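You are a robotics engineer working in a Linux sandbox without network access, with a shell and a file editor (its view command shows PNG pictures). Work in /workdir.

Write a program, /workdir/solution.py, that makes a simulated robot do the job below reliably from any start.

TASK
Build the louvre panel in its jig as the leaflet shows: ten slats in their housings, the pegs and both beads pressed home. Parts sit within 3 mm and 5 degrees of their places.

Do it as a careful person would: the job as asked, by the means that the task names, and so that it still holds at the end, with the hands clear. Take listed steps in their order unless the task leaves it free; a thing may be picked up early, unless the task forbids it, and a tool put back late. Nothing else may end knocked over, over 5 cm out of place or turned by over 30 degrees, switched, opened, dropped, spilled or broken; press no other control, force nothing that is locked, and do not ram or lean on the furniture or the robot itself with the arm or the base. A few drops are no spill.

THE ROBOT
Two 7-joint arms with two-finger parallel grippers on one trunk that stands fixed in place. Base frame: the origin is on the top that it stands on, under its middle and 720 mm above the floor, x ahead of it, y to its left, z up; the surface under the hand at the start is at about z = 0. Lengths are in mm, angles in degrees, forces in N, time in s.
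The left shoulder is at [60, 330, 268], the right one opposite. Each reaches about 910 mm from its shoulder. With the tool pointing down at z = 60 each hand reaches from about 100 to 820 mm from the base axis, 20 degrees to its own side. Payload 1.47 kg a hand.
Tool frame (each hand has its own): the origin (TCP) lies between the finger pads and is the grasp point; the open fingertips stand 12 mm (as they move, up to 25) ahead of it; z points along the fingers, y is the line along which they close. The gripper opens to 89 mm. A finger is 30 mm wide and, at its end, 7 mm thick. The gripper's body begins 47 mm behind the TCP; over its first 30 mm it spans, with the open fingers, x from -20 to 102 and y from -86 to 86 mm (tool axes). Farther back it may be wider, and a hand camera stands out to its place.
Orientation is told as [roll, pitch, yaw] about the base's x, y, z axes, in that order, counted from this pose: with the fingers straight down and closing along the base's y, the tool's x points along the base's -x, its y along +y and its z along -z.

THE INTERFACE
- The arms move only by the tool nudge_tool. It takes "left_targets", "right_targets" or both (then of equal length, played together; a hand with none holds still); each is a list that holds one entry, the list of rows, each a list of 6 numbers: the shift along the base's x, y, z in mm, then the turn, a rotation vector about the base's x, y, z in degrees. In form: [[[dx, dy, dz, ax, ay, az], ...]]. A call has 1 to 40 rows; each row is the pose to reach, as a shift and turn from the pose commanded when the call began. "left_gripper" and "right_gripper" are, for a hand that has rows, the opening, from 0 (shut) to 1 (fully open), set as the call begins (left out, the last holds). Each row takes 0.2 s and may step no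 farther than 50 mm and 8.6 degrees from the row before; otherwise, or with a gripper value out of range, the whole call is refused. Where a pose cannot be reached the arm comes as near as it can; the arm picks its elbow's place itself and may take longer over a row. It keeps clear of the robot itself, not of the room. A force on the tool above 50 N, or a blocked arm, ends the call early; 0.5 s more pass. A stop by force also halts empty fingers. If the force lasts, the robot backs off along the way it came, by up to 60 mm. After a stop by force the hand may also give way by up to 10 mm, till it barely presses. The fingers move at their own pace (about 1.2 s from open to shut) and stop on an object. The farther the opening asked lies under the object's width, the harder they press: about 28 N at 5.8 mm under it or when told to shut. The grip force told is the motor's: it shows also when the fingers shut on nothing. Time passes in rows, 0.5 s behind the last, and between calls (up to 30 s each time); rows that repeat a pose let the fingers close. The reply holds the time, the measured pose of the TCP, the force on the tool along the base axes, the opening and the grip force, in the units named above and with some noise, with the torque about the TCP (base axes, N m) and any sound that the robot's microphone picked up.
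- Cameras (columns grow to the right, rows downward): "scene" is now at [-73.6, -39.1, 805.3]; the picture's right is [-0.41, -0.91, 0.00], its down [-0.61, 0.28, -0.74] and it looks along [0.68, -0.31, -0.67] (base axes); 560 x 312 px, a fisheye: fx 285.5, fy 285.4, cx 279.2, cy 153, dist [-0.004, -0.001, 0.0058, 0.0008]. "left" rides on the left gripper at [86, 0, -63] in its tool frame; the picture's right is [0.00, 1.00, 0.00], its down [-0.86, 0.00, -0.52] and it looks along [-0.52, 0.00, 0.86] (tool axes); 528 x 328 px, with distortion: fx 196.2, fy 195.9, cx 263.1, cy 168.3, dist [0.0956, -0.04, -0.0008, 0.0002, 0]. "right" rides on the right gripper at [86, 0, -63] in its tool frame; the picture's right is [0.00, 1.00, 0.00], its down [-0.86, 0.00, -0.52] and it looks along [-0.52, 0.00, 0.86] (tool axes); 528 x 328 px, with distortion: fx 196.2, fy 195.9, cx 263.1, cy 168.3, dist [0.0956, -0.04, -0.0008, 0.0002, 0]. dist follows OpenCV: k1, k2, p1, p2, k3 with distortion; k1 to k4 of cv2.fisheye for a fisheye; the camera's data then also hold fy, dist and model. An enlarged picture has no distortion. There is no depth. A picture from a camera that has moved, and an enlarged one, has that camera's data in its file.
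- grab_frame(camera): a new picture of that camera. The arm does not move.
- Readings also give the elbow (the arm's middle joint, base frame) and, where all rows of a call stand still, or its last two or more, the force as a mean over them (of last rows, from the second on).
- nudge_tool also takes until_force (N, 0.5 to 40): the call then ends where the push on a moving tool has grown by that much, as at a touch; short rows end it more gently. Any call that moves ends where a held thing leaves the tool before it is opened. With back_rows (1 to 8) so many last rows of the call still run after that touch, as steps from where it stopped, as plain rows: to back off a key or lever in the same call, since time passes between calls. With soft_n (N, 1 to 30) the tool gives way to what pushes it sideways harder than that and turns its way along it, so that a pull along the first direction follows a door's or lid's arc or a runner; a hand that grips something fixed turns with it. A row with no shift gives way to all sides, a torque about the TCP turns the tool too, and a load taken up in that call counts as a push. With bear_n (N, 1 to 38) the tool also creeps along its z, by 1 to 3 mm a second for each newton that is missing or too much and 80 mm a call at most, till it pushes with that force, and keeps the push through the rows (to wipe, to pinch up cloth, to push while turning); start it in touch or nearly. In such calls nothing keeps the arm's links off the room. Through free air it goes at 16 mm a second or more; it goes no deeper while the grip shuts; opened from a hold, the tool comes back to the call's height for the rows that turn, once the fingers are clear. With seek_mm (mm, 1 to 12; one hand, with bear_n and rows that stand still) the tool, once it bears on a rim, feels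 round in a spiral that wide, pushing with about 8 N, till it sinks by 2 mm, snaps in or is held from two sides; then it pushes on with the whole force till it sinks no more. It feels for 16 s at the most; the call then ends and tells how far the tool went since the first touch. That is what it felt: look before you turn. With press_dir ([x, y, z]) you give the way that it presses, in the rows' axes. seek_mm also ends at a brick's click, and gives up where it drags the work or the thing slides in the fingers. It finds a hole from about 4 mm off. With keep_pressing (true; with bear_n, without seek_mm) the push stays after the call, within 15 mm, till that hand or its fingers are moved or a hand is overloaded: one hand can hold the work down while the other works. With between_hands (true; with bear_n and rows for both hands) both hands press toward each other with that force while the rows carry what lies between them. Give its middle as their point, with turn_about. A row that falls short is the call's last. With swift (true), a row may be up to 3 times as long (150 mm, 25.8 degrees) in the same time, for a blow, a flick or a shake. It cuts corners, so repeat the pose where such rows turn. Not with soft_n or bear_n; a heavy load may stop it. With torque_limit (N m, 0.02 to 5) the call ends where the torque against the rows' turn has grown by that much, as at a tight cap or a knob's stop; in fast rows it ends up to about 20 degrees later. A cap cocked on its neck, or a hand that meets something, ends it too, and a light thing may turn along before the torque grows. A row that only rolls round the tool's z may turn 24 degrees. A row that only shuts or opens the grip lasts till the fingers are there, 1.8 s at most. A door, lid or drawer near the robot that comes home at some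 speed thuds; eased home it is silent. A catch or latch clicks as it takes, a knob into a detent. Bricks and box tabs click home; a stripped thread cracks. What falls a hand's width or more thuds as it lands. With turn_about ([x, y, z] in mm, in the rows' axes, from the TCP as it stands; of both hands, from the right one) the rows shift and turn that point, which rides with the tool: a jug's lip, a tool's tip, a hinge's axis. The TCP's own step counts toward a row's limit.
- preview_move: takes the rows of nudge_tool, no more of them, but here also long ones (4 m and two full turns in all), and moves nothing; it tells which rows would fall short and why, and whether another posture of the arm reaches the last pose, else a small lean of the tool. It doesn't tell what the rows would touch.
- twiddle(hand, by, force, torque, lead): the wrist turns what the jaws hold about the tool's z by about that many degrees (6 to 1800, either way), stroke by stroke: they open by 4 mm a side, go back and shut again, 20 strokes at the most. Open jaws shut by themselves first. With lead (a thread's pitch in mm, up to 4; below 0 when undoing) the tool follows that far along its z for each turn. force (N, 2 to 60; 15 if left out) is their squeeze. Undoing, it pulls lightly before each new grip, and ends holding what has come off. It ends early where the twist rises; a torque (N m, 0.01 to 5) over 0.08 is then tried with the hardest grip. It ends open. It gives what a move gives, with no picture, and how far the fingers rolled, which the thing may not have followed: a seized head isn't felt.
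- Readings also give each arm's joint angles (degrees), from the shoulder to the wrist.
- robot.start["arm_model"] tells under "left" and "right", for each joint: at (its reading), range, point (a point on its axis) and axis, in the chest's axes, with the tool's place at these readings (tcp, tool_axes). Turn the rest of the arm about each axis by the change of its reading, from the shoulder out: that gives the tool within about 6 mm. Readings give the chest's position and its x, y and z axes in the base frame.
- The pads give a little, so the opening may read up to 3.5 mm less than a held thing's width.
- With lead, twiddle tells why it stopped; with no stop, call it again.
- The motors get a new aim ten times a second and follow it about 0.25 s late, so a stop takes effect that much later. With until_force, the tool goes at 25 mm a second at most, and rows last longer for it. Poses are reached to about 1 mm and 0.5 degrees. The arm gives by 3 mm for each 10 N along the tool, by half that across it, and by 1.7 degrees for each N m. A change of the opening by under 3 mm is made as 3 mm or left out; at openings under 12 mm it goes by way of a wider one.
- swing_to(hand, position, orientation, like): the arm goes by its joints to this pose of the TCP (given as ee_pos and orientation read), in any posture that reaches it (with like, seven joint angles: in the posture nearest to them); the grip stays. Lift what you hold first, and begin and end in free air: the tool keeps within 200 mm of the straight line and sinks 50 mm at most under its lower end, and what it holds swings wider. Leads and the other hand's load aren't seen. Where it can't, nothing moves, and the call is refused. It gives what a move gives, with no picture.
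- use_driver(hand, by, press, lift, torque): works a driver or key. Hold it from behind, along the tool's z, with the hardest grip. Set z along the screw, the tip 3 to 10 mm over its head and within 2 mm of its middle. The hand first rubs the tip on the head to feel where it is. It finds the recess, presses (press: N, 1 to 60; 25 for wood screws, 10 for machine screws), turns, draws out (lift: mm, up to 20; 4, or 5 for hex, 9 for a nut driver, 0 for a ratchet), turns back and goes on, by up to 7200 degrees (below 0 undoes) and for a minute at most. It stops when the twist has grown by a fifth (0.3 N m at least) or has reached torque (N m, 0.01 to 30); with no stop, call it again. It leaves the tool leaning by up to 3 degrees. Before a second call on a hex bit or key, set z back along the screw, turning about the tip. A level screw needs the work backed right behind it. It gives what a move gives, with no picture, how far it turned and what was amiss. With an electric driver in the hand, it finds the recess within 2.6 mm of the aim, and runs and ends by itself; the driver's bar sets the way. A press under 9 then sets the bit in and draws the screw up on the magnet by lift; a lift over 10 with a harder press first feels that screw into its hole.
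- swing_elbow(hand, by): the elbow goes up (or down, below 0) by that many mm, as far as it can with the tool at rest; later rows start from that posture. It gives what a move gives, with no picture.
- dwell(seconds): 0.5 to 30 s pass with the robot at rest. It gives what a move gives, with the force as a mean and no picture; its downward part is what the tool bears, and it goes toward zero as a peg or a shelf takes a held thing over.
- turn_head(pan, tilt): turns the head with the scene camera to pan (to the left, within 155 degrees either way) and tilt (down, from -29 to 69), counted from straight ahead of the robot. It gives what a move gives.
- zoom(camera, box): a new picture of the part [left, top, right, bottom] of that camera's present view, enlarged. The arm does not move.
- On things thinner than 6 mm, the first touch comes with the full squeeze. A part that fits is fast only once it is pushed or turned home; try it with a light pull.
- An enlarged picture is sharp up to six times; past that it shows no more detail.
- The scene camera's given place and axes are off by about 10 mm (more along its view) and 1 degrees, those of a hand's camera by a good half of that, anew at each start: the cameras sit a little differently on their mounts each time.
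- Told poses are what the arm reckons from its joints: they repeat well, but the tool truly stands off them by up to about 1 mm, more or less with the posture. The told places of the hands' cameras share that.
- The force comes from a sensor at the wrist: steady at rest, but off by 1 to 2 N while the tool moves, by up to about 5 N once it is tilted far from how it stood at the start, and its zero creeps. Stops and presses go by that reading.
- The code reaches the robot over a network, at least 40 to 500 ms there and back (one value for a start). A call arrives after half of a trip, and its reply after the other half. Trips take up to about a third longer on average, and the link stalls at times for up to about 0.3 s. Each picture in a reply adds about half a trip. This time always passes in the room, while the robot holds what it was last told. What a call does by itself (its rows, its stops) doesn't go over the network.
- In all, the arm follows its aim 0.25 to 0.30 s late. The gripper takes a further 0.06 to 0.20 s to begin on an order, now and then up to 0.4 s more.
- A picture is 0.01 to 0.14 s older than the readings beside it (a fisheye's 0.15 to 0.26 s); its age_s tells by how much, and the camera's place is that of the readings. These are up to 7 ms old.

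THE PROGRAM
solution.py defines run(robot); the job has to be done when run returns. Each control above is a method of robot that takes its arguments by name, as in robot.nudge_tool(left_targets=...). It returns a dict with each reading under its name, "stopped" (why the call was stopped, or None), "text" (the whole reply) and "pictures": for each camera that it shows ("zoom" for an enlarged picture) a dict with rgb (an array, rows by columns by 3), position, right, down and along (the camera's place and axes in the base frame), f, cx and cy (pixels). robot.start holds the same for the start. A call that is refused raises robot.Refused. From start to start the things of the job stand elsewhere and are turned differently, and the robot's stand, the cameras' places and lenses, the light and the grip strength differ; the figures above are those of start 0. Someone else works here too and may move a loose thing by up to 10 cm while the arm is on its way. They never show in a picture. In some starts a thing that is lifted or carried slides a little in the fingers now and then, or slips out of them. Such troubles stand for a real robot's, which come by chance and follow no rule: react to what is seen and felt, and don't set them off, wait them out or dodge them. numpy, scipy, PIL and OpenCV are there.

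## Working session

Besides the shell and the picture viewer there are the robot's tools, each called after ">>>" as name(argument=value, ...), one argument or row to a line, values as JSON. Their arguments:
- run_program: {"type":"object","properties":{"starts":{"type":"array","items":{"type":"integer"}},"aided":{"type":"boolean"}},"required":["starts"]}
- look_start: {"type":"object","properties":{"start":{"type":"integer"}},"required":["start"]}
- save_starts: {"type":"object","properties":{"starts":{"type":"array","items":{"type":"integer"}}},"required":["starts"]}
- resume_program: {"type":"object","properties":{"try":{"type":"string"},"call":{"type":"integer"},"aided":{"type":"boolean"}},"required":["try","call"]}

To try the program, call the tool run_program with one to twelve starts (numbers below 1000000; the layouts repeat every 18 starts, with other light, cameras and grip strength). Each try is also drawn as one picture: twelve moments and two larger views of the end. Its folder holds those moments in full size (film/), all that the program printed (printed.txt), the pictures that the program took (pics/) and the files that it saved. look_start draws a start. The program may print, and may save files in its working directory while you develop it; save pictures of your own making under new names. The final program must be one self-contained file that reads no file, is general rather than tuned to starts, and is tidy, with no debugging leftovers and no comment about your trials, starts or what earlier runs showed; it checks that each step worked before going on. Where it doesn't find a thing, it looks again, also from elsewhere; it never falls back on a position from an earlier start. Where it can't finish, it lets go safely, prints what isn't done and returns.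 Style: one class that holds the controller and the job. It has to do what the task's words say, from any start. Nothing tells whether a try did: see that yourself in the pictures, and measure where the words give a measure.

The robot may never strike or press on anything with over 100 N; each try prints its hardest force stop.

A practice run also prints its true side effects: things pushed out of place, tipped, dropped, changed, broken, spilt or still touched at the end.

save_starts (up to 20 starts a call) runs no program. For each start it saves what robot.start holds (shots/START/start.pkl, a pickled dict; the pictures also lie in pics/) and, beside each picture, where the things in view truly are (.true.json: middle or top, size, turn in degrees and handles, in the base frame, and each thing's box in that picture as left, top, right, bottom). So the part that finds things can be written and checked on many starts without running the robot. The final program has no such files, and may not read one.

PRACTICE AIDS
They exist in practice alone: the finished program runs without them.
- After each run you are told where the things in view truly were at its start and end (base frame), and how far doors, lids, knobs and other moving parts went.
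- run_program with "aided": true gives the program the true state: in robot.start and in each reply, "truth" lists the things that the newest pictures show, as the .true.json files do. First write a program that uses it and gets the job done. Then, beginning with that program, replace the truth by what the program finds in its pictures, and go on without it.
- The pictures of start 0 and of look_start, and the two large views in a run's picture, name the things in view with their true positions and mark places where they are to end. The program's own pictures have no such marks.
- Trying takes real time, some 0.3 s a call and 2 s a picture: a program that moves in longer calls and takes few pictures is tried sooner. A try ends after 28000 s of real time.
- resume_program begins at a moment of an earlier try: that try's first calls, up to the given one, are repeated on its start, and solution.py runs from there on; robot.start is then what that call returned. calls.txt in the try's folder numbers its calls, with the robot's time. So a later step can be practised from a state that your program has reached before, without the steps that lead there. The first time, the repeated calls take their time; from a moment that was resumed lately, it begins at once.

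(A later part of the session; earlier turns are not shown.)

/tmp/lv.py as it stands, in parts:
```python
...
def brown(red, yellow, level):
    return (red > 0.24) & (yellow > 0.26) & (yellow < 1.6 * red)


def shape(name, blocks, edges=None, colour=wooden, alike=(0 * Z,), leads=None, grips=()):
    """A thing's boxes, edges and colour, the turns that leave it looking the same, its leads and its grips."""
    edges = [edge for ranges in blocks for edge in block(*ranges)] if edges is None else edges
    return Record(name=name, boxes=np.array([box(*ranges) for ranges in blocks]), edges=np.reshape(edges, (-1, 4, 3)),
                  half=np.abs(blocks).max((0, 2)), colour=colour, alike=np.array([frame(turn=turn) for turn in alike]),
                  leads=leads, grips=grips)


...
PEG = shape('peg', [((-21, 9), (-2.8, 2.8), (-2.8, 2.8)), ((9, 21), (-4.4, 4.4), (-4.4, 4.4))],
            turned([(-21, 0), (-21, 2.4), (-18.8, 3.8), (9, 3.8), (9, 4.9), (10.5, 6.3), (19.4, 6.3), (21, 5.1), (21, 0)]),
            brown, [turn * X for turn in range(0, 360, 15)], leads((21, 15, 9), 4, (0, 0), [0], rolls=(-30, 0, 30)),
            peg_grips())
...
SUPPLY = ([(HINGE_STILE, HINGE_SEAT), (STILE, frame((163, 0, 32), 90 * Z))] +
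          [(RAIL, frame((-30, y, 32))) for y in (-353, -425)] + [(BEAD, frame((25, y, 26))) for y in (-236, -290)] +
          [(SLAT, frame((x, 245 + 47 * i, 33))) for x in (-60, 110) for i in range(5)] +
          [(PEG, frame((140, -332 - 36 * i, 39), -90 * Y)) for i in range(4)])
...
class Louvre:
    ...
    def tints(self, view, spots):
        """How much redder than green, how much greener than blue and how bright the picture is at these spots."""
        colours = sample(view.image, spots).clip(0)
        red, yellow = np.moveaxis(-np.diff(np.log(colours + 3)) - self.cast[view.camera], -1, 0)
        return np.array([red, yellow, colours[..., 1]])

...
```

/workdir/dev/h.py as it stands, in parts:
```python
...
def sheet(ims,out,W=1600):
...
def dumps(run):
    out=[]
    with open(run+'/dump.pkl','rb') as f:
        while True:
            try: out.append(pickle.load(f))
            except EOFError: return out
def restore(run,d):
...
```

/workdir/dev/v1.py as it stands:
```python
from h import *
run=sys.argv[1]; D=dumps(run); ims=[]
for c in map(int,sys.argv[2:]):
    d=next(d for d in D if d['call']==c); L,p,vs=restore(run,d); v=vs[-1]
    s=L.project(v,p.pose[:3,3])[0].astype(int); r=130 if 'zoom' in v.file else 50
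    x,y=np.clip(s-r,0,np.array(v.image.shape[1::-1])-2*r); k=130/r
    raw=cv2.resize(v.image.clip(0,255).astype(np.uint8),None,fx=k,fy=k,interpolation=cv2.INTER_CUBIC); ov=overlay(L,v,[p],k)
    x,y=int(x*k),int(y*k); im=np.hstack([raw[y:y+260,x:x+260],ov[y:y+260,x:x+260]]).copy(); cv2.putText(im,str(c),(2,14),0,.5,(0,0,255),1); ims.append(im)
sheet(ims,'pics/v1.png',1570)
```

>>> run_program(
  starts=[37,40,46,50,41,42],
  aided=true,
)

```text
start 37: the program ran to its end; ended at 2469 s after 1240 calls; force stops 0; side effects: none; picture: runs/033_start37/film.png
truly, at the start (base frame, mm): closing stile middle [660.0, -127.0, 32.0], turned 90.0 degrees; louvre rail middle [442.0, -576.0, 32.0], turned 109.0 degrees; louvre rail middle [467.0, -480.0, 32.0], turned 90.0 degrees; louvre slat middle [607.0, 118.0, 33.0], turned 90.0 degrees; louvre slat middle [607.0, 165.0, 33.0], turned 90.0 degrees; louvre slat middle [607.0, 212.0, 33.0], turned 90.0 degrees; louvre slat middle [607.0, 259.0, 33.0], turned 90.0 degrees; louvre slat middle [607.0, 306.0, 33.0], turned 90.0 degrees; louvre slat middle [437.0, 118.0, 33.0], turned 90.0 degrees; louvre slat middle [437.0, 165.0, 33.0], turned 90.0 degrees; louvre slat middle [437.0, 212.0, 33.0], turned 90.0 degrees; louvre slat middle [437.0, 259.0, 33.0], turned 90.0 degrees; louvre slat middle [437.0, 306.0, 33.0], turned 90.0 degrees; cover bead middle [522.0, -417.0, 26.0], turned -180.0 degrees; oak peg middle [637.0, -567.0, 39.0], turned 90.0 degrees; oak peg middle [637.0, -531.0, 39.0], turned 90.0 degrees
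truly, at the end (base frame, mm): closing stile middle [579.0, -127.0, 32.0], turned 90.0 degrees; louvre rail middle [497.0, -297.0, 32.0], turned 90.0 degrees; louvre rail middle [497.0, 43.0, 32.0], turned 90.0 degrees; louvre slat middle [607.0, 118.0, 33.0], turned 90.0 degrees; louvre slat middle [607.0, 165.0, 33.0], turned 90.0 degrees; louvre slat middle [607.0, 212.0, 33.0], turned 90.0 degrees; louvre slat middle [607.0, 259.0, 33.0], turned 90.0 degrees; louvre slat middle [607.0, 306.0, 33.0], turned 90.0 degrees; louvre slat middle [437.0, 118.0, 33.0], turned 90.0 degrees; louvre slat middle [437.0, 165.0, 33.0], turned 90.0 degrees; louvre slat middle [437.0, 212.0, 33.0], turned 90.0 degrees; louvre slat middle [437.0, 259.0, 33.0], turned 90.0 degrees; louvre slat middle [437.0, 306.0, 33.0], turned 90.0 degrees; cover bead middle [522.0, -417.0, 26.0], turned -180.0 degrees; cover bead middle [522.0, -363.0, 26.0], turned -180.0 degrees; oak peg middle [415.0, 43.0, 39.0], turned 133.0 degrees
peg 1: the peg slipped out of the fingers
peg 4: the peg slipped out of the fingers
A peg is nowhere to be seen.
peg 4: no peg can be taken
A peg is nowhere to be seen.
peg 4: no peg can be taken
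A peg is nowhere to be seen.
peg 4: no peg can be taken
A peg is nowhere to be seen.
peg 4: no peg can be taken
A peg is nowhere to be seen.
peg 4: no peg can be taken
A peg is nowhere to be seen.
peg 4: no peg can be taken
A peg is nowhere to be seen.
peg 4: no peg can be taken
A peg is nowhere to be seen.
peg 4: no peg can be taken
Not done: peg 4, slat 1, slat 2, slat 3, slat 4, slat 5, slat 6, slat 7, slat 8, slat 9, slat 10, bead 1, bead 2

start 40: the program ran to its end; ended at 1760 s after 879 calls; force stops 0; side effects: none; picture: runs/033_start40/film.png
truly, at the start (base frame, mm): closing stile middle [660.0, -227.0, 32.0], turned 90.0 degrees; louvre rail middle [377.0, -668.0, 32.0], turned -71.0 degrees; louvre rail middle [467.0, -580.0, 32.0], turned 90.0 degrees; louvre slat middle [607.0, 18.0, 33.0], turned 90.0 degrees; louvre slat middle [607.0, 65.0, 33.0], turned 90.0 degrees; louvre slat middle [607.0, 112.0, 33.0], turned 90.0 degrees; louvre slat middle [607.0, 159.0, 33.0], turned 90.0 degrees; louvre slat middle [607.0, 206.0, 33.0], turned 90.0 degrees; louvre slat middle [437.0, 18.0, 33.0], turned 90.0 degrees; louvre slat middle [437.0, 65.0, 33.0], turned 90.0 degrees; louvre slat middle [437.0, 112.0, 33.0], turned 90.0 degrees; louvre slat middle [437.0, 159.0, 33.0], turned 90.0 degrees; louvre slat middle [437.0, 206.0, 33.0], turned 90.0 degrees; cover bead middle [522.0, -517.0, 26.0], turned -180.0 degrees; oak peg middle [637.0, -667.0, 39.0], turned 90.0 degrees; oak peg middle [637.0, -631.0, 39.0], turned 90.0 degrees
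truly, at the end (base frame, mm): closing stile middle [579.0, -226.0, 32.0], turned 90.0 degrees; louvre rail middle [497.0, -396.0, 32.0], turned -90.0 degrees; louvre rail middle [497.0, -57.0, 32.0], turned 90.0 degrees; louvre slat middle [497.0, -130.0, 32.0], turned 90.0 degrees; louvre slat middle [497.0, -186.0, 32.0], turned 90.0 degrees; louvre slat middle [498.0, -214.0, 32.0], turned 90.0 degrees; louvre slat middle [497.0, -270.0, 32.0], turned -90.0 degrees; louvre slat middle [497.0, -326.0, 32.0], turned -90.0 degrees; louvre slat middle [497.0, -102.0, 32.0], turned 90.0 degrees; louvre slat middle [498.0, -158.0, 32.0], turned 90.0 degrees; louvre slat middle [468.0, -7.0, 25.0], turned -96.0 degrees; louvre slat middle [498.0, -242.0, 32.0], turned 90.0 degrees; louvre slat middle [496.0, -298.0, 32.0], turned 90.0 degrees; cover bead middle [522.0, -517.0, 26.0], turned -180.0 degrees; oak peg middle [415.0, -396.0, 39.0], turned 30.0 degrees; oak peg middle [579.0, -396.0, 39.0], turned 124.0 degrees
peg 3: the peg slipped out of the fingers
slat 2: the slat slipped out of the fingers
slat 4: the slat slipped out of the fingers
slat 5: the slat slipped out of the fingers
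slat 5: the slat slipped out of the fingers
slat 7: the slat slipped out of the fingers
slat 8: the slat slipped out of the fingers
slat 9: the slat slipped out of the fingers
slat 10: no slat can be taken
slat 10: no slat can be taken
slat 10: no slat can be taken
slat 10: no slat can be taken
slat 10: no slat can be taken
slat 10: no slat can be taken
slat 10: no slat can be taken
slat 10: no slat can be taken
slat 10: no slat can be taken
Not done: slat 10, bead 1, bead 2

start 46: the program ran to its end; ended at 591 s after 266 calls; force stops 0; side effects: none; picture: runs/033_start46/film.png
truly, at the start (base frame, mm): closing stile middle [610.0, 123.0, 32.0], turned 90.0 degrees; louvre rail middle [458.0, -361.0, 24.0], turned 86.0 degrees; louvre rail middle [417.0, -230.0, 32.0], turned 90.0 degrees; louvre slat middle [557.0, 368.0, 33.0], turned 90.0 degrees; louvre slat middle [557.0, 415.0, 33.0], turned 90.0 degrees; louvre slat middle [557.0, 462.0, 33.0], turned 90.0 degrees; louvre slat middle [557.0, 509.0, 33.0], turned 90.0 degrees; louvre slat middle [557.0, 556.0, 33.0], turned 90.0 degrees; louvre slat middle [387.0, 368.0, 33.0], turned 90.0 degrees; louvre slat middle [387.0, 415.0, 33.0], turned 90.0 degrees; louvre slat middle [387.0, 462.0, 33.0], turned 90.0 degrees; louvre slat middle [387.0, 509.0, 33.0], turned 90.0 degrees; louvre slat middle [387.0, 556.0, 33.0], turned 90.0 degrees; cover bead middle [472.0, -167.0, 26.0], turned 180.0 degrees; oak peg middle [587.0, -317.0, 39.0], turned 90.0 degrees; oak peg middle [587.0, -281.0, 39.0], turned 90.0 degrees
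truly, at the end (base frame, mm): closing stile middle [529.0, 123.0, 32.0], turned 90.0 degrees; louvre rail middle [446.0, -50.0, 32.0], turned 90.0 degrees; louvre rail middle [447.0, 293.0, 32.0], turned 90.0 degrees; louvre slat middle [557.0, 368.0, 33.0], turned 90.0 degrees; louvre slat middle [557.0, 415.0, 33.0], turned 90.0 degrees; louvre slat middle [557.0, 462.0, 33.0], turned 90.0 degrees; louvre slat middle [557.0, 509.0, 33.0], turned 90.0 degrees; louvre slat middle [557.0, 556.0, 33.0], turned 90.0 degrees; louvre slat middle [387.0, 368.0, 33.0], turned 90.0 degrees; louvre slat middle [387.0, 415.0, 33.0], turned 90.0 degrees; louvre slat middle [387.0, 462.0, 33.0], turned 90.0 degrees; louvre slat middle [387.0, 509.0, 33.0], turned 90.0 degrees; louvre slat middle [387.0, 556.0, 33.0], turned 90.0 degrees; cover bead middle [472.0, -167.0, 26.0], turned -180.0 degrees; oak peg middle [529.0, -49.0, 53.0], turned 124.0 degrees; cover bead middle [472.0, -113.0, 26.0], turned -180.0 degrees
rail 1: the rail slipped out of the fingers
peg 3: it did not snap in
peg 3: it did not snap in
peg 3: it did not snap in
peg 3: it did not snap in
peg 3: it did not snap in
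peg 3: it did not snap in
peg 3: it did not snap in
peg 3: it did not snap in
peg 3: it did not snap in
Not done: peg 3, peg 4, slat 1, slat 2, slat 3, slat 4, slat 5, slat 6, slat 7, slat 8, slat 9, slat 10, bead 1, bead 2

start 50: the program ran to its end; ended at 2942 s after 1400 calls; force stops 0; side effects: shutter slat4 is still touched; picture: runs/033_start50/film.png
truly, at the start (base frame, mm): closing stile middle [660.0, -177.0, 32.0], turned 90.0 degrees; louvre rail middle [467.0, -602.0, 32.0], turned 90.0 degrees; louvre rail middle [446.0, -535.0, 32.0], turned 81.0 degrees; louvre slat middle [607.0, 68.0, 33.0], turned 90.0 degrees; louvre slat middle [607.0, 115.0, 33.0], turned 90.0 degrees; louvre slat middle [607.0, 162.0, 33.0], turned 90.0 degrees; louvre slat middle [607.0, 209.0, 33.0], turned 90.0 degrees; louvre slat middle [607.0, 256.0, 33.0], turned 90.0 degrees; louvre slat middle [437.0, 68.0, 33.0], turned 90.0 degrees; louvre slat middle [437.0, 115.0, 33.0], turned 90.0 degrees; louvre slat middle [437.0, 162.0, 33.0], turned 90.0 degrees; louvre slat middle [437.0, 209.0, 33.0], turned 90.0 degrees; louvre slat middle [437.0, 256.0, 33.0], turned 90.0 degrees; cover bead middle [522.0, -467.0, 26.0], turned -180.0 degrees; oak peg middle [637.0, -617.0, 39.0], turned 90.0 degrees; oak peg middle [637.0, -581.0, 39.0], turned 90.0 degrees
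truly, at the end (base frame, mm): closing stile middle [579.0, -177.0, 32.0], turned 90.0 degrees; louvre rail middle [497.0, -347.0, 32.0], turned 90.0 degrees; louvre rail middle [497.0, -7.0, 32.0], turned 90.0 degrees; louvre slat middle [497.0, -81.0, 32.0], turned 90.0 degrees; louvre slat middle [497.0, -137.0, 32.0], turned 90.0 degrees; louvre slat middle [497.0, -193.0, 32.0], turned -90.0 degrees; louvre slat middle [496.0, -221.0, 32.0], turned 90.0 degrees; louvre slat middle [492.0, -256.0, 116.0], turned 89.0 degrees; louvre slat middle [496.0, -53.0, 32.0], turned 90.0 degrees; louvre slat middle [496.0, -109.0, 32.0], turned 90.0 degrees; louvre slat middle [496.0, -165.0, 32.0], turned 90.0 degrees; louvre slat middle [496.0, -277.0, 32.0], turned 90.0 degrees; louvre slat middle [497.0, -249.0, 32.0], turned 90.0 degrees; cover bead middle [522.0, -467.0, 26.0], turned -180.0 degrees; oak peg middle [579.0, -347.0, 39.0], turned 120.0 degrees; oak peg middle [415.0, -347.0, 39.0], turned -148.0 degrees
rail 1: the rail slipped out of the fingers
peg 3: the peg slipped out of the fingers
A peg is nowhere to be seen.
peg 3: the peg slipped out of the fingers
peg 4: no peg can be taken
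peg 4: the peg does not sit in the fingers as it should
peg 4: the peg does not sit in the fingers as it should
slat 4: the slat slipped out of the fingers
slat 4: the slat slipped out of the fingers
slat 6: the slat slipped out of the fingers
slat 7: the slat slipped out of the fingers
slat 8: the slat slipped out of the fingers
slat 8: the fingers missed the slat
slat 8: the slat is not in its place
slat 8: the slat slipped out of the fingers
slat 9: the slat is not in its place
slat 9: the slat slipped out of the fingers
slat 9: the left hand fell short
slat 10: the left hand fell short
slat 10: the left hand fell short
slat 10: it does not go in
slat 10: it does not go in
slat 10: it does not go in
slat 10: it does not go in
slat 10: it does not go in
slat 10: it does not go in
slat 10: it does not go in
Not done: slat 10, bead 1, bead 2

start 41: the program ran to its end; ended at 2994 s after 1577 calls; force stops 0; side effects: none; picture: runs/033_start41/film.png
truly, at the start (base frame, mm): closing stile middle [660.0, -127.0, 32.0], turned 90.0 degrees; louvre rail middle [488.0, -603.0, 27.0], turned 106.0 degrees; louvre rail middle [467.0, -480.0, 32.0], turned 90.0 degrees; louvre slat middle [607.0, 118.0, 33.0], turned 90.0 degrees; louvre slat middle [607.0, 165.0, 33.0], turned 90.0 degrees; louvre slat middle [607.0, 212.0, 33.0], turned 90.0 degrees; louvre slat middle [607.0, 259.0, 33.0], turned 90.0 degrees; louvre slat middle [607.0, 306.0, 33.0], turned 90.0 degrees; louvre slat middle [437.0, 118.0, 33.0], turned 90.0 degrees; louvre slat middle [437.0, 165.0, 33.0], turned 90.0 degrees; louvre slat middle [437.0, 212.0, 33.0], turned 90.0 degrees; louvre slat middle [437.0, 259.0, 33.0], turned 90.0 degrees; louvre slat middle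 [437.0, 306.0, 33.0], turned 90.0 degrees; cover bead middle [522.0, -417.0, 26.0], turned -180.0 degrees; oak peg middle [637.0, -567.0, 39.0], turned 90.0 degrees; oak peg middle [637.0, -531.0, 39.0], turned 90.0 degrees
truly, at the end (base frame, mm): closing stile middle [579.0, -127.0, 32.0], turned 90.0 degrees; louvre rail middle [497.0, -297.0, 32.0], turned 90.0 degrees; louvre rail middle [497.0, 43.0, 32.0], turned 90.0 degrees; louvre slat middle [607.0, 118.0, 33.0], turned 90.0 degrees; louvre slat middle [607.0, 165.0, 33.0], turned 90.0 degrees; louvre slat middle [607.0, 212.0, 33.0], turned 90.0 degrees; louvre slat middle [607.0, 259.0, 33.0], turned 90.0 degrees; louvre slat middle [607.0, 306.0, 33.0], turned 90.0 degrees; louvre slat middle [437.0, 118.0, 33.0], turned 90.0 degrees; louvre slat middle [437.0, 165.0, 33.0], turned 90.0 degrees; louvre slat middle [437.0, 212.0, 33.0], turned 90.0 degrees; louvre slat middle [437.0, 259.0, 33.0], turned 90.0 degrees; louvre slat middle [437.0, 306.0, 33.0], turned 90.0 degrees; cover bead middle [522.0, -417.0, 26.0], turned 180.0 degrees; oak peg middle [579.0, -297.0, 39.0], turned 126.0 degrees; oak peg middle [415.0, 43.0, 39.0], turned -146.0 degrees
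peg 1: the peg slipped out of the fingers
peg 1: the peg slipped out of the fingers
A peg is nowhere to be seen.
peg 2: the peg slipped out of the fingers
peg 4: no peg can be taken
A peg is nowhere to be seen.
peg 4: no peg can be taken
A peg is nowhere to be seen.
peg 4: no peg can be taken
A peg is nowhere to be seen.
peg 4: no peg can be taken
A peg is nowhere to be seen.
peg 4: no peg can be taken
A peg is nowhere to be seen.
peg 4: no peg can be taken
A peg is nowhere to be seen.
peg 4: no peg can be taken
A peg is nowhere to be seen.
peg 4: no peg can be taken
A peg is nowhere to be seen.
peg 4: no peg can be taken
Not done: peg 4, slat 1, slat 2, slat 3, slat 4, slat 5, slat 6, slat 7, slat 8, slat 9, slat 10, bead 1, bead 2

start 42: the program ran to its end; ended at 6441 s after 3176 calls; force stops 0; side effects: none; picture: runs/033_start42/film.png
truly, at the start (base frame, mm): closing stile middle [660.0, -127.0, 32.0], turned 90.0 degrees; louvre rail middle [389.0, -555.0, 32.0], turned -97.0 degrees; louvre rail middle [467.0, -480.0, 32.0], turned 90.0 degrees; louvre slat middle [607.0, 118.0, 33.0], turned 90.0 degrees; louvre slat middle [607.0, 165.0, 33.0], turned 90.0 degrees; louvre slat middle [607.0, 212.0, 33.0], turned 90.0 degrees; louvre slat middle [607.0, 259.0, 33.0], turned 90.0 degrees; louvre slat middle [607.0, 306.0, 33.0], turned 90.0 degrees; louvre slat middle [437.0, 118.0, 33.0], turned 90.0 degrees; louvre slat middle [437.0, 165.0, 33.0], turned 90.0 degrees; louvre slat middle [437.0, 212.0, 33.0], turned 90.0 degrees; louvre slat middle [437.0, 259.0, 33.0], turned 90.0 degrees; louvre slat middle [437.0, 306.0, 33.0], turned 90.0 degrees; cover bead middle [522.0, -417.0, 26.0], turned -180.0 degrees; oak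 peg middle [637.0, -567.0, 39.0], turned 90.0 degrees; oak peg middle [637.0, -531.0, 39.0], turned 90.0 degrees
truly, at the end (base frame, mm): closing stile middle [579.0, -127.0, 32.0], turned 90.0 degrees; louvre rail middle [498.0, -298.0, 32.0], turned -90.0 degrees; louvre rail middle [497.0, 43.0, 32.0], turned 90.0 degrees; louvre slat middle [607.0, 118.0, 33.0], turned 90.0 degrees; louvre slat middle [607.0, 165.0, 33.0], turned 90.0 degrees; louvre slat middle [607.0, 212.0, 33.0], turned 90.0 degrees; louvre slat middle [607.0, 259.0, 33.0], turned 90.0 degrees; louvre slat middle [607.0, 306.0, 33.0], turned 90.0 degrees; louvre slat middle [437.0, 118.0, 33.0], turned 90.0 degrees; louvre slat middle [437.0, 165.0, 33.0], turned 90.0 degrees; louvre slat middle [437.0, 212.0, 33.0], turned 90.0 degrees; louvre slat middle [437.0, 259.0, 33.0], turned 90.0 degrees; louvre slat middle [437.0, 306.0, 33.0], turned 90.0 degrees; cover bead middle [522.0, -417.0, 26.0], turned 180.0 degrees; oak peg middle [476.0, -124.0, 40.0], turned 127.0 degrees; oak peg middle [508.0, -199.0, 40.0], turned 140.0 degrees
rail 1: the rail slipped out of the fingers
rail 2: the rail slipped out of the fingers
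peg 2: the peg slipped out of the fingers
A peg is nowhere to be seen.
peg 2: the peg slipped out of the fingers
A peg is nowhere to be seen.
peg 2: the peg slipped out of the fingers
A peg is nowhere to be seen.
peg 2: no peg can be taken
A peg is nowhere to be seen.
A peg is nowhere to be seen.
A peg is nowhere to be seen.
peg 2: no peg can be taken
A peg is nowhere to be seen.
A peg is nowhere to be seen.
A peg is nowhere to be seen.
peg 2: no peg can be taken
A peg is nowhere to be seen.
A peg is nowhere to be seen.
A peg is nowhere to be seen.
peg 2: no peg can be taken
A peg is nowhere to be seen.
A peg is nowhere to be seen.
A peg is nowhere to be seen.
peg 2: no peg can be taken
A peg is nowhere to be seen.
A peg is nowhere to be seen.
A peg is nowhere to be seen.
peg 2: no peg can be taken
Not done: peg 2, peg 3, peg 4, slat 1, slat 2, slat 3, slat 4, slat 5, slat 6, slat 7, slat 8, slat 9, slat 10, bead 1, bead 2
```

```bash
cd /workdir && for r in 37 41 42 50; do echo "== $r"; grep -E -A4 'DROP peg' runs/033_start$r/log.txt | grep -v '!!' | cut -c1-170; done
```

```text
== 37
  DROP peg@[ 638.1 -458.    89.7   74.7  -65.8   74.7]
 > find peg@None t=253
  search 0.77 peg@[ 638.3 -458.4   39.3   -0.2  -91.8    0.9] err [ 1.3 72.6  0.3] yaw 90.0 tilt 0 1.2s
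  refit 0.79 last 0.65 peg@[ 638.3 -458.3   39.3    0.1  -91.8    1.1] err [ 1.3 72.7  0.3] yaw 90.0 tilt 0 #155
--
  DROP peg@[ 601.1 -521.2   91.9  -11.4  -89.5  -11. ]
 > find peg@None t=458
  search 0.25 peg@[ 610.1 -512.8   49.5  -25.4   -8.6 -140. ] err [ 9.1  8.2 13.5] yaw 72.0 tilt 0 1.5s
  > take_stock t=469
== 41
  DROP peg@[ 608.1 -209.7   99.3  -19.9  -88.2  -19.3]
 > find peg@None t=299
  search 0.28 peg@[ 609.4 -215.1   58.5  -34.1   25.3  110.1] err [-27.6 315.9  19.5] yaw 90.0 tilt 0 1.3s
  > take_stock t=310
--
  DROP peg@[ 592.1 -416.6   93.3  -51.   -78.6  -50.4]
 > find peg@None t=697
  search 0.59 peg@[ 598.3 -439.4   32.    71.4    3.6  113.5] err [-0.7 -1.4 -0. ] yaw 93.0 tilt 43 1.7s
  refit 0.62 last 0.56 peg@[ 598.6 -439.5   32.3   70.5    4.   114. ] err [-0.4 -1.5  0.3] yaw 93.0 tilt 43 #403
== 42
  DROP peg@[ 540.4 -262.4   97.7  -18.8  -88.3  -18.4]
 > find peg@None t=418
  search 0.44 peg@[579.8  38.9  61.6  20.6 -27.4 -94.6] err [-57.2 569.9  22.6] yaw 90.0 tilt 0 1.3s
  refit 0.14 last 0.09 peg@[ 581.7   50.3   64.3   20.8  -30.  -104.1] err [-55.3 581.3  25.3] yaw 90.0 tilt 0 #228
--
  DROP peg@[ 507.8 -198.3  100.5  -17.4  -88.7  -17.2]
 > find peg@None t=758
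  search 0.25 peg@[534.5  10.3  26.5  31.9   2.7   6.2] err [ 26.5 209.3 -13.5] yaw 140.0 tilt 0 1.7s
  > take_stock t=770
--
  DROP peg@[ 475.6 -123.7  103.8  -13.8  -89.2  -13.7]
 > find peg@None t=1072
  search 0.40 peg@[ 526.  -270.4   19.7  -31.1    3.6   -3.2] err [ 18.  -71.4 -20.3] yaw 140.0 tilt 0 1.5s
  refit 0.43 last 0.47 peg@[ 526.9 -273.9   16.   -31.     2.2   -0.1] err [ 18.9 -74.9 -24. ] yaw 140.0 tilt 0 #539
== 50
  DROP peg@[ 632.8 -561.7   90.9  -10.3  -89.4  -10.2]
 > find peg@None t=395
  search 0.20 peg@[ 638.1 -543.5   44.     2.7  -95.    -3.9] err [  5.1  19.5 -26. ] yaw 82.0 tilt 0 1.4s
  > take_stock t=408
--
  DROP peg@[ 637.5 -615.5   88.3   44.8  -81.9   44.1]
 > find peg@None t=682
  search 0.78 peg@[ 637.5 -615.9   39.    -0.7  -90.3   -0. ] err [-0.5  1.1 -0. ] yaw 97.0 tilt 0 1.6s
  refit 0.82 last 0.66 peg@[ 638.  -615.7   38.5   -1.1  -91.4   -0.5] err [-0.   1.3 -0.5] yaw 97.0 tilt 0 #348
```

View /workdir/runs/033_start42/film.png

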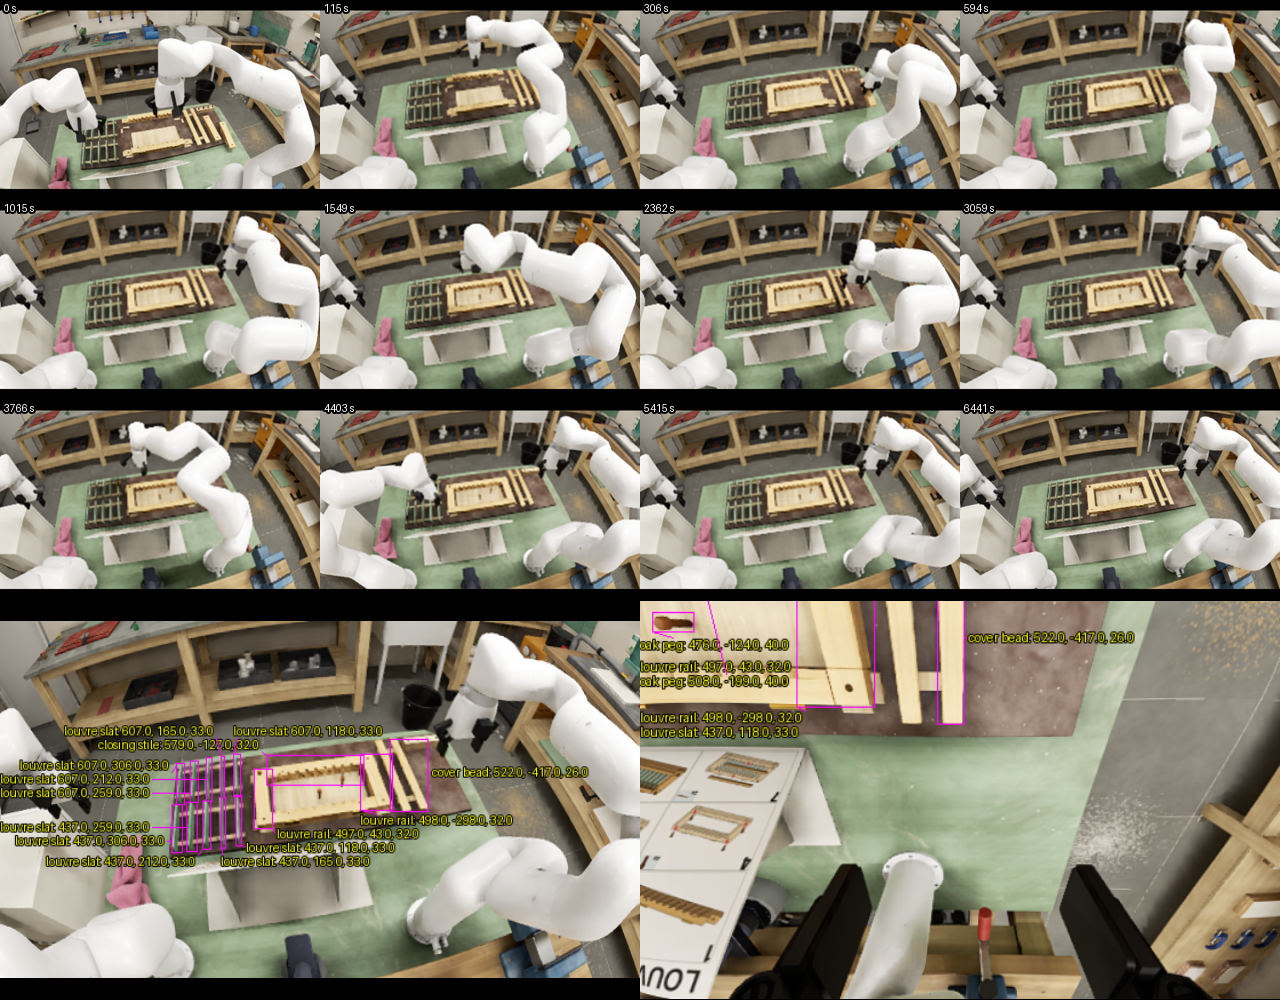

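```bash
cd /workdir/dev && cat > p2.py <<'E'
from h import *
ims=[]
for run,c in [('033_start42',419),('033_start37',0),('033_start41',0),('033_start50',0)]:
    run='../runs/'+run; D=[d for d in dumps(run) if d['name']=='search' and SUPPLY[d['part']][0] is PEG and len(d['views'])==3]
    print(run,[d['call'] for d in D][:30])
    d=D[{'42':0,'37':1,'41':0,'50':0}[run[-2:]]]
    L,p,vs=restore(run,d)
    print([ (t['centre'],t.get('tilt')) for t in d['truth'] if 'peg' in t['name']])
    for v in vs[:2]:
        grid=np.moveaxis(np.indices(v.image.shape[:2])[::-1],0,-1)
        m=brown(*L.tints(v,grid))
        im=v.image.clip(0,255).astype(np.uint8); o=im.copy(); o[m]=(255,0,255)
        ims+= [im[40:340,150:540],o[40:340,150:540]]
sheet(ims,'pics/v1.png',1570)
E
python3 p2.py
```

```text
../runs/033_start42 [217, 228, 237, 258, 264, 271, 277, 283, 289, 296, 305, 312, 321, 328, 334, 344, 353, 359, 381, 402, 408, 414, 420, 427, 433, 442, 451, 459, 466, 474]
[([637.0, -567.0, 39.0], 0), ([637.0, -531.0, 39.0], 0)]
../runs/033_start37 [146, 262, 301, 307, 317, 324, 330, 339, 348, 354, 364, 370, 376, 382, 390, 397, 403, 409, 419, 428, 436, 467, 473, 480, 486, 492, 498, 504, 510, 517]
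[([601.0, -521.0, 36.0], 0)]
../runs/033_start41 [148, 177, 198, 205, 215, 224, 231, 237, 243, 253, 262, 278, 288, 297, 304, 312, 319, 328, 335, 341, 394, 468, 478, 499, 506, 516, 525, 541, 547, 553]
[([637.0, -567.0, 39.0], 0), ([637.0, -531.0, 39.0], 0)]
../runs/033_start50 [207, 227, 233, 240, 246, 252, 258, 264, 270, 278, 285, 291, 303, 310, 320, 339, 383, 433]
[([637.0, -617.0, 39.0], 0), ([633.0, -563.0, 70.0], 0)]Traceback (most recent call last):
  File "/workdir/dev/p2.py", line 14, in <module>
    sheet(ims,'pics/v1.png',1570)
    ~~~~~^^^^^^^^^^^^^^^^^^^^^^^^
  File "/workdir/dev/h.py", line 37, in sheet
    Image.fromarray(S).save(out)
    ~~~~~~~~~~~~~~~~~~~~~~~^^^^^
    fp = builtins.open(filename, "w+b")
FileNotFoundError: [Errno 2] No such file or directory: 'pics/v1.png'
```

View /workdir/dev/pics/v1.png

```text
The path /workdir/dev/pics/v1.png does not exist. Please provide a valid path.
```

```bash
cd /workdir/dev && sed -i "s#'pics/v1.png'#'/workdir/pics/v1.png'#" p2.py v1.py && python3 p2.py >/dev/null; df -h /workdir | tail -1; du -sh /workdir/runs
```

```text
/dev/vda        252G  5.1G   77G   7% /
3.7G	/workdir/runs
```

View /workdir/pics/v1.png

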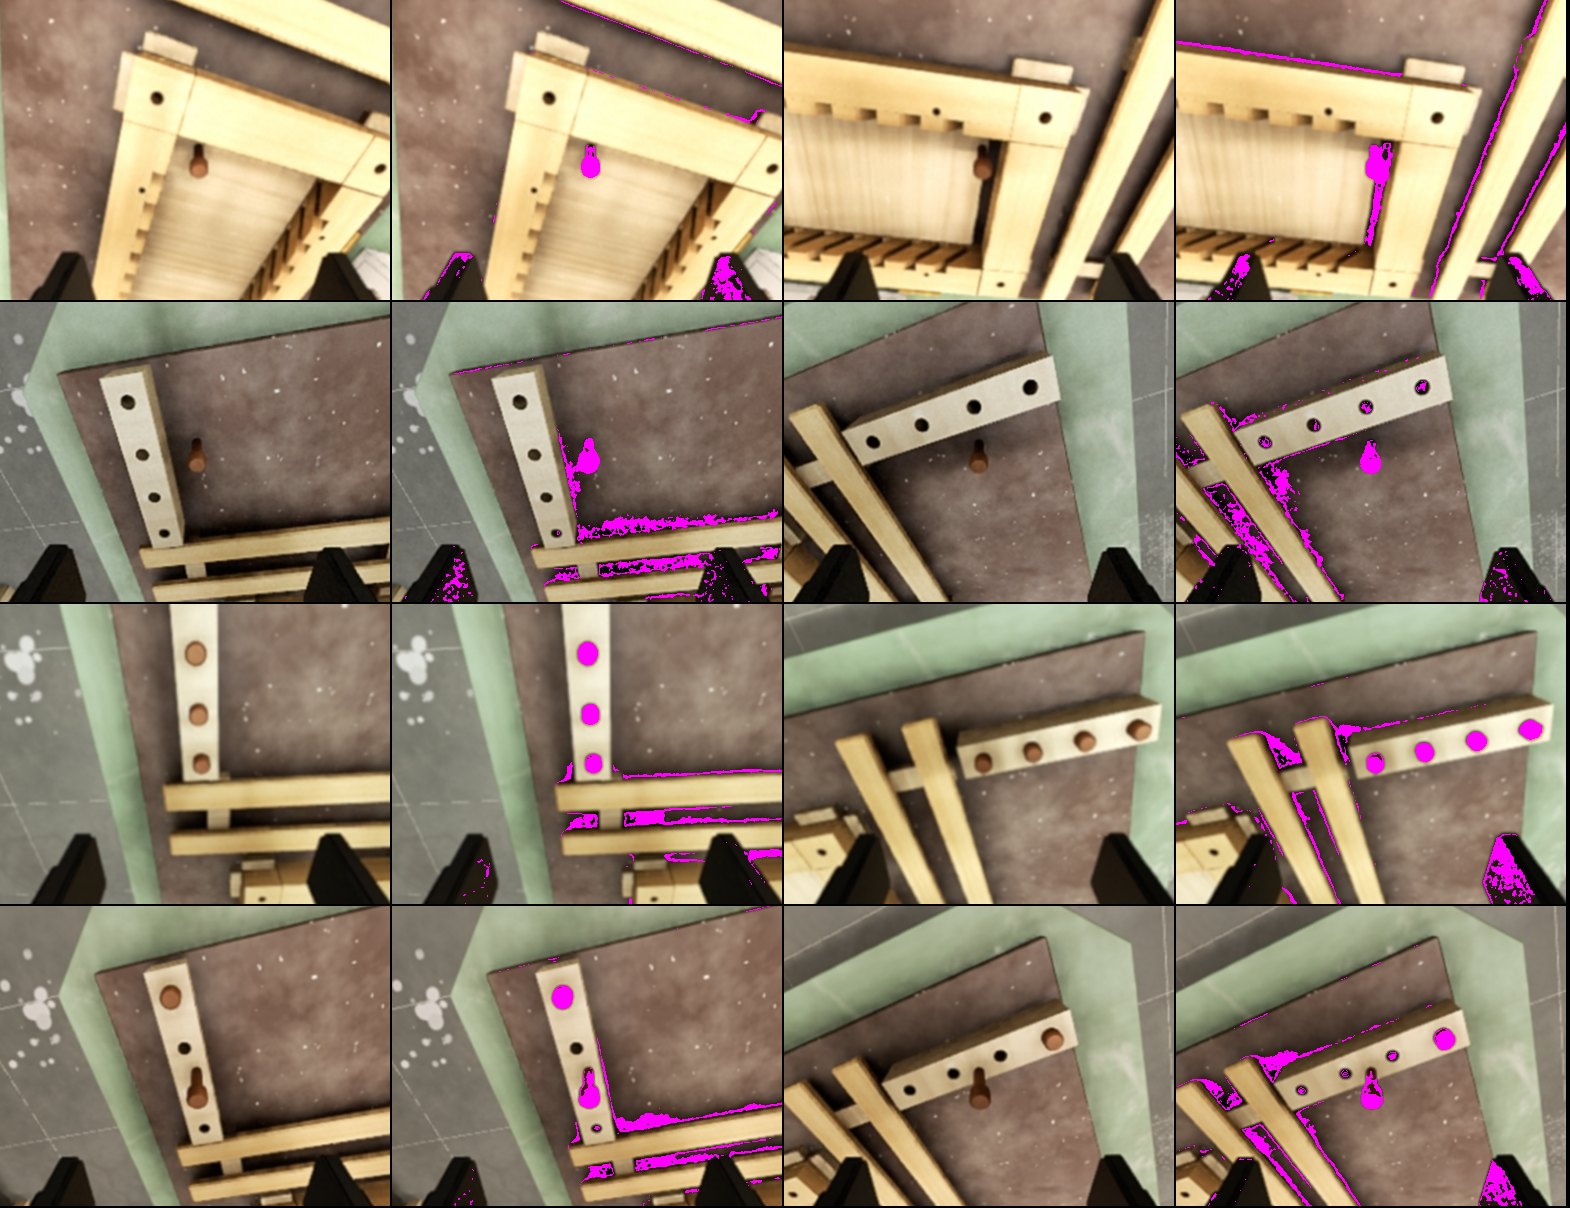

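```bash
cd /workdir && awk '/> fill rail 2/{c++} c==1' runs/033_start46/log.txt | grep -v '> fill' | head -28 | cut -c1-200; grep -A26 '> fill peg 3' runs/033_start46/log.txt | cut -c1-330 | tail -17
```

```text
 > pick right grip [  0.    0.   21.7   0.    0.  180. ] w40 o58 of rail@[ 457.9 -360.7   23.5   27.2   -1.    -4.1] t=211
  refit 0.86 last 0.86 rail@[ 458.  -360.9   23.5   27.2   -0.9   -4.1] err [-0.   1.1 -0.5] yaw 86.0 tilt 28 #102
  refit 0.89 last 0.85 rail@[ 457.9 -360.8   23.3   27.2   -0.8   -4.1] err [-0.1  1.2 -0.7] yaw 86.0 tilt 28 #104
  . #106 r {'until_force': 4} [456.5, -370.3, 42.2] F [-0.4, -1.3, 0.8] T [0.11, -0.04, -0.01] w 58.0 J [8, 14, -26, 137, 46, 48, -50]  
  . #107 r  [456.7, -370.8, 42.4] F [-0.5, -1.5, 0.9] T [0.11, -0.02, 0.01] w 39.7 J [8, 14, -26, 137, 46, 48, -50]  
   refit 0.72 last 0.70 rail@[ 458.  -360.5   73.5   27.3   -1.    -3.9] err [-0.   0.5 -0.5] yaw 86.0 tilt 28 #110
   held [ -0.1  -0.5  21.6   0.   -0.1 179.9]
 > insert rail 2 t=231
   refit 0.77 last 0.74 rail@[446.5 -44.9  81.3   0.1   0.3   0.1] err [-0.5  1.1 -0.7] yaw 90.0 tilt 1 #114
   held [ -0.1  -0.7  21.6   0.   -0.1 179.9]
  frame 0.79 [446.89, 123.96, 0.07]
   refit 0.80 last 0.76 rail@[446.8 -45.7  61.5   0.1   0.3   0.2] err [-0.2  1.3 -0.5] yaw 90.0 tilt 1 #117
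   held [ -0.1  -0.8  21.6  -0.   -0.1 179.9]
  frame 0.79 [446.94, 123.89, 0.07]
  . #119 r {'until_force': 5} [447.1, -49.0, 69.3] F [0.0, -0.1, -1.3] T [0.02, 0.01, 0.01] w 39.7 J [33, 15, 3, 126, -1, 38, 37] row 9 (right hand): TOUCH; the commanded pose now lies on the row's li
  . #120 r {'until_force': 10} [446.9, -48.8, 67.7] F [0.1, 0.1, -1.4] T [-0.01, 0.03, 0.02] w 39.7 J [33, 16, 3, 126, -1, 38, 37]  
  . #122 r {'until_force': 5} [447.5, -48.7, 53.3] F [-0.6, 0.0, 0.2] T [-0.04, -0.03, 0.02] w 39.7 J [33, 18, 3, 126, -1, 36, 37] row 17 (right hand): TOUCH; the commanded pose now lies on the row's 
  . #123 r {'until_force': 4} [447.4, -47.5, 53.8] F [-1.3, -0.1, -1.1] T [-0.03, 0.01, 0.03] w 39.7 J [33, 18, 3, 126, -1, 36, 37]  
   frame 0.75 [446.97, 124.05, 0.18]
   refit 0.71 last 0.71 rail@[447.8 -46.7  31.5  -0.4   0.3  -0.4] err [-0.2  1.3 -0.5] yaw 90.0 tilt 0 #127
  height -0.5 True yaw -0
> inspect [4] t=263
 frame 0.67 [446.98, 124.63, 0.09]
unfilled []
   held [  36.5   -0.6    0.1 -110.    29.5 -110.8]
  frame 0.67 [447.01, 123.65, 0.23]
   refit 0.58 last 0.50 peg@[529.1 -46.   89.7   0.2 -90.4   0.1] err [ 0.1  1.  -0.3] yaw 126.0 tilt 0 #215
   held [  36.    -0.5   -0.  -110.3   29.6 -110.5]
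  frame 0.67 [446.96, 123.64, 0.25]
  . #217 r {'until_force': 5} [530.2, -45.7, 105.9] F [-0.3, -0.3, 0.3] T [0.02, -0.04, 0.02] w 12.8 J [12, 25, 22, 108, -12, 50, 9] row 12 (right hand): TOUCH; the commanded pose now lies on the row's l 
  . #218 r {'bear_n': 10, 'seek_mm': 3} [530.7, -49.7, 87.8] F [-0.2, -0.1, 0.9] T [-0.04, 0.06, 0.0] w 12.8 J [12, 26, 21, 109, -12, 47, 9] row 11 (right hand): it sank and bears again, or is held from two side ['the right tool went since the first touch: [-0.5, -4.5, -18.0]']
 > press peg@[529.7 -46.   51.8   0.2 -90.    0.2] peg 3 35 t=469
  . #221 r  [530.0, -45.5, 138.8] F [0.0, 0.2, -0.6] T [-0.04, 0.0, 0.0] w 0.0 J [16, 21, 17, 106, -8, 54, 36]  
  . #223 r {'until_force': 3} [530.3, -45.7, 98.5] F [0.1, 0.3, 0.5] T [-0.06, 0.05, 0.0] w 0.0 J [16, 25, 16, 108, -9, 49, 37] row 12 (right hand): TOUCH; the commanded pose now lies on the row's l 
  . #224 r {'bear_n': 35} [530.0, -38.7, 96.5] F [-0.4, 3.6, 33.3] T [-0.01, 0.04, -0.01] w 0.0 J [16, 25, 17, 108, -9, 47, 37]  
 > press peg@[529.7 -46.   51.8   0.2 -90.    0.2] peg 3 35 t=483
  . #226 r  [529.9, -45.6, 139.6] F [0.1, 0.0, -0.3] T [0.0, 0.02, 0.0] w 0.0 J [16, 21, 17, 105, -8, 55, 36]  
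  . #228 r {'until_force': 3} [530.7, -45.9, 98.4] F [0.2, 0.1, 0.5] T [-0.04, 0.04, -0.01] w 0.0 J [17, 25, 16, 107, -9, 49, 37] row 12 (right hand): TOUCH; the commanded pose now lies on the row's l 
  . #229 r {'bear_n': 35} [530.5, -40.0, 96.8] F [-0.3, 3.1, 33.8] T [-0.04, 0.09, -0.02] w 0.0 J [17, 25, 16, 108, -9, 47, 38]  
 > press peg@[529.7 -46.   51.8   0.2 -90.    0.2] peg 3 35 t=496
  . #231 r  [530.2, -45.2, 139.0] F [0.4, -0.1, 0.1] T [0.01, 0.08, 0.01] w 0.0 J [16, 21, 17, 105, -8, 54, 36]  
```

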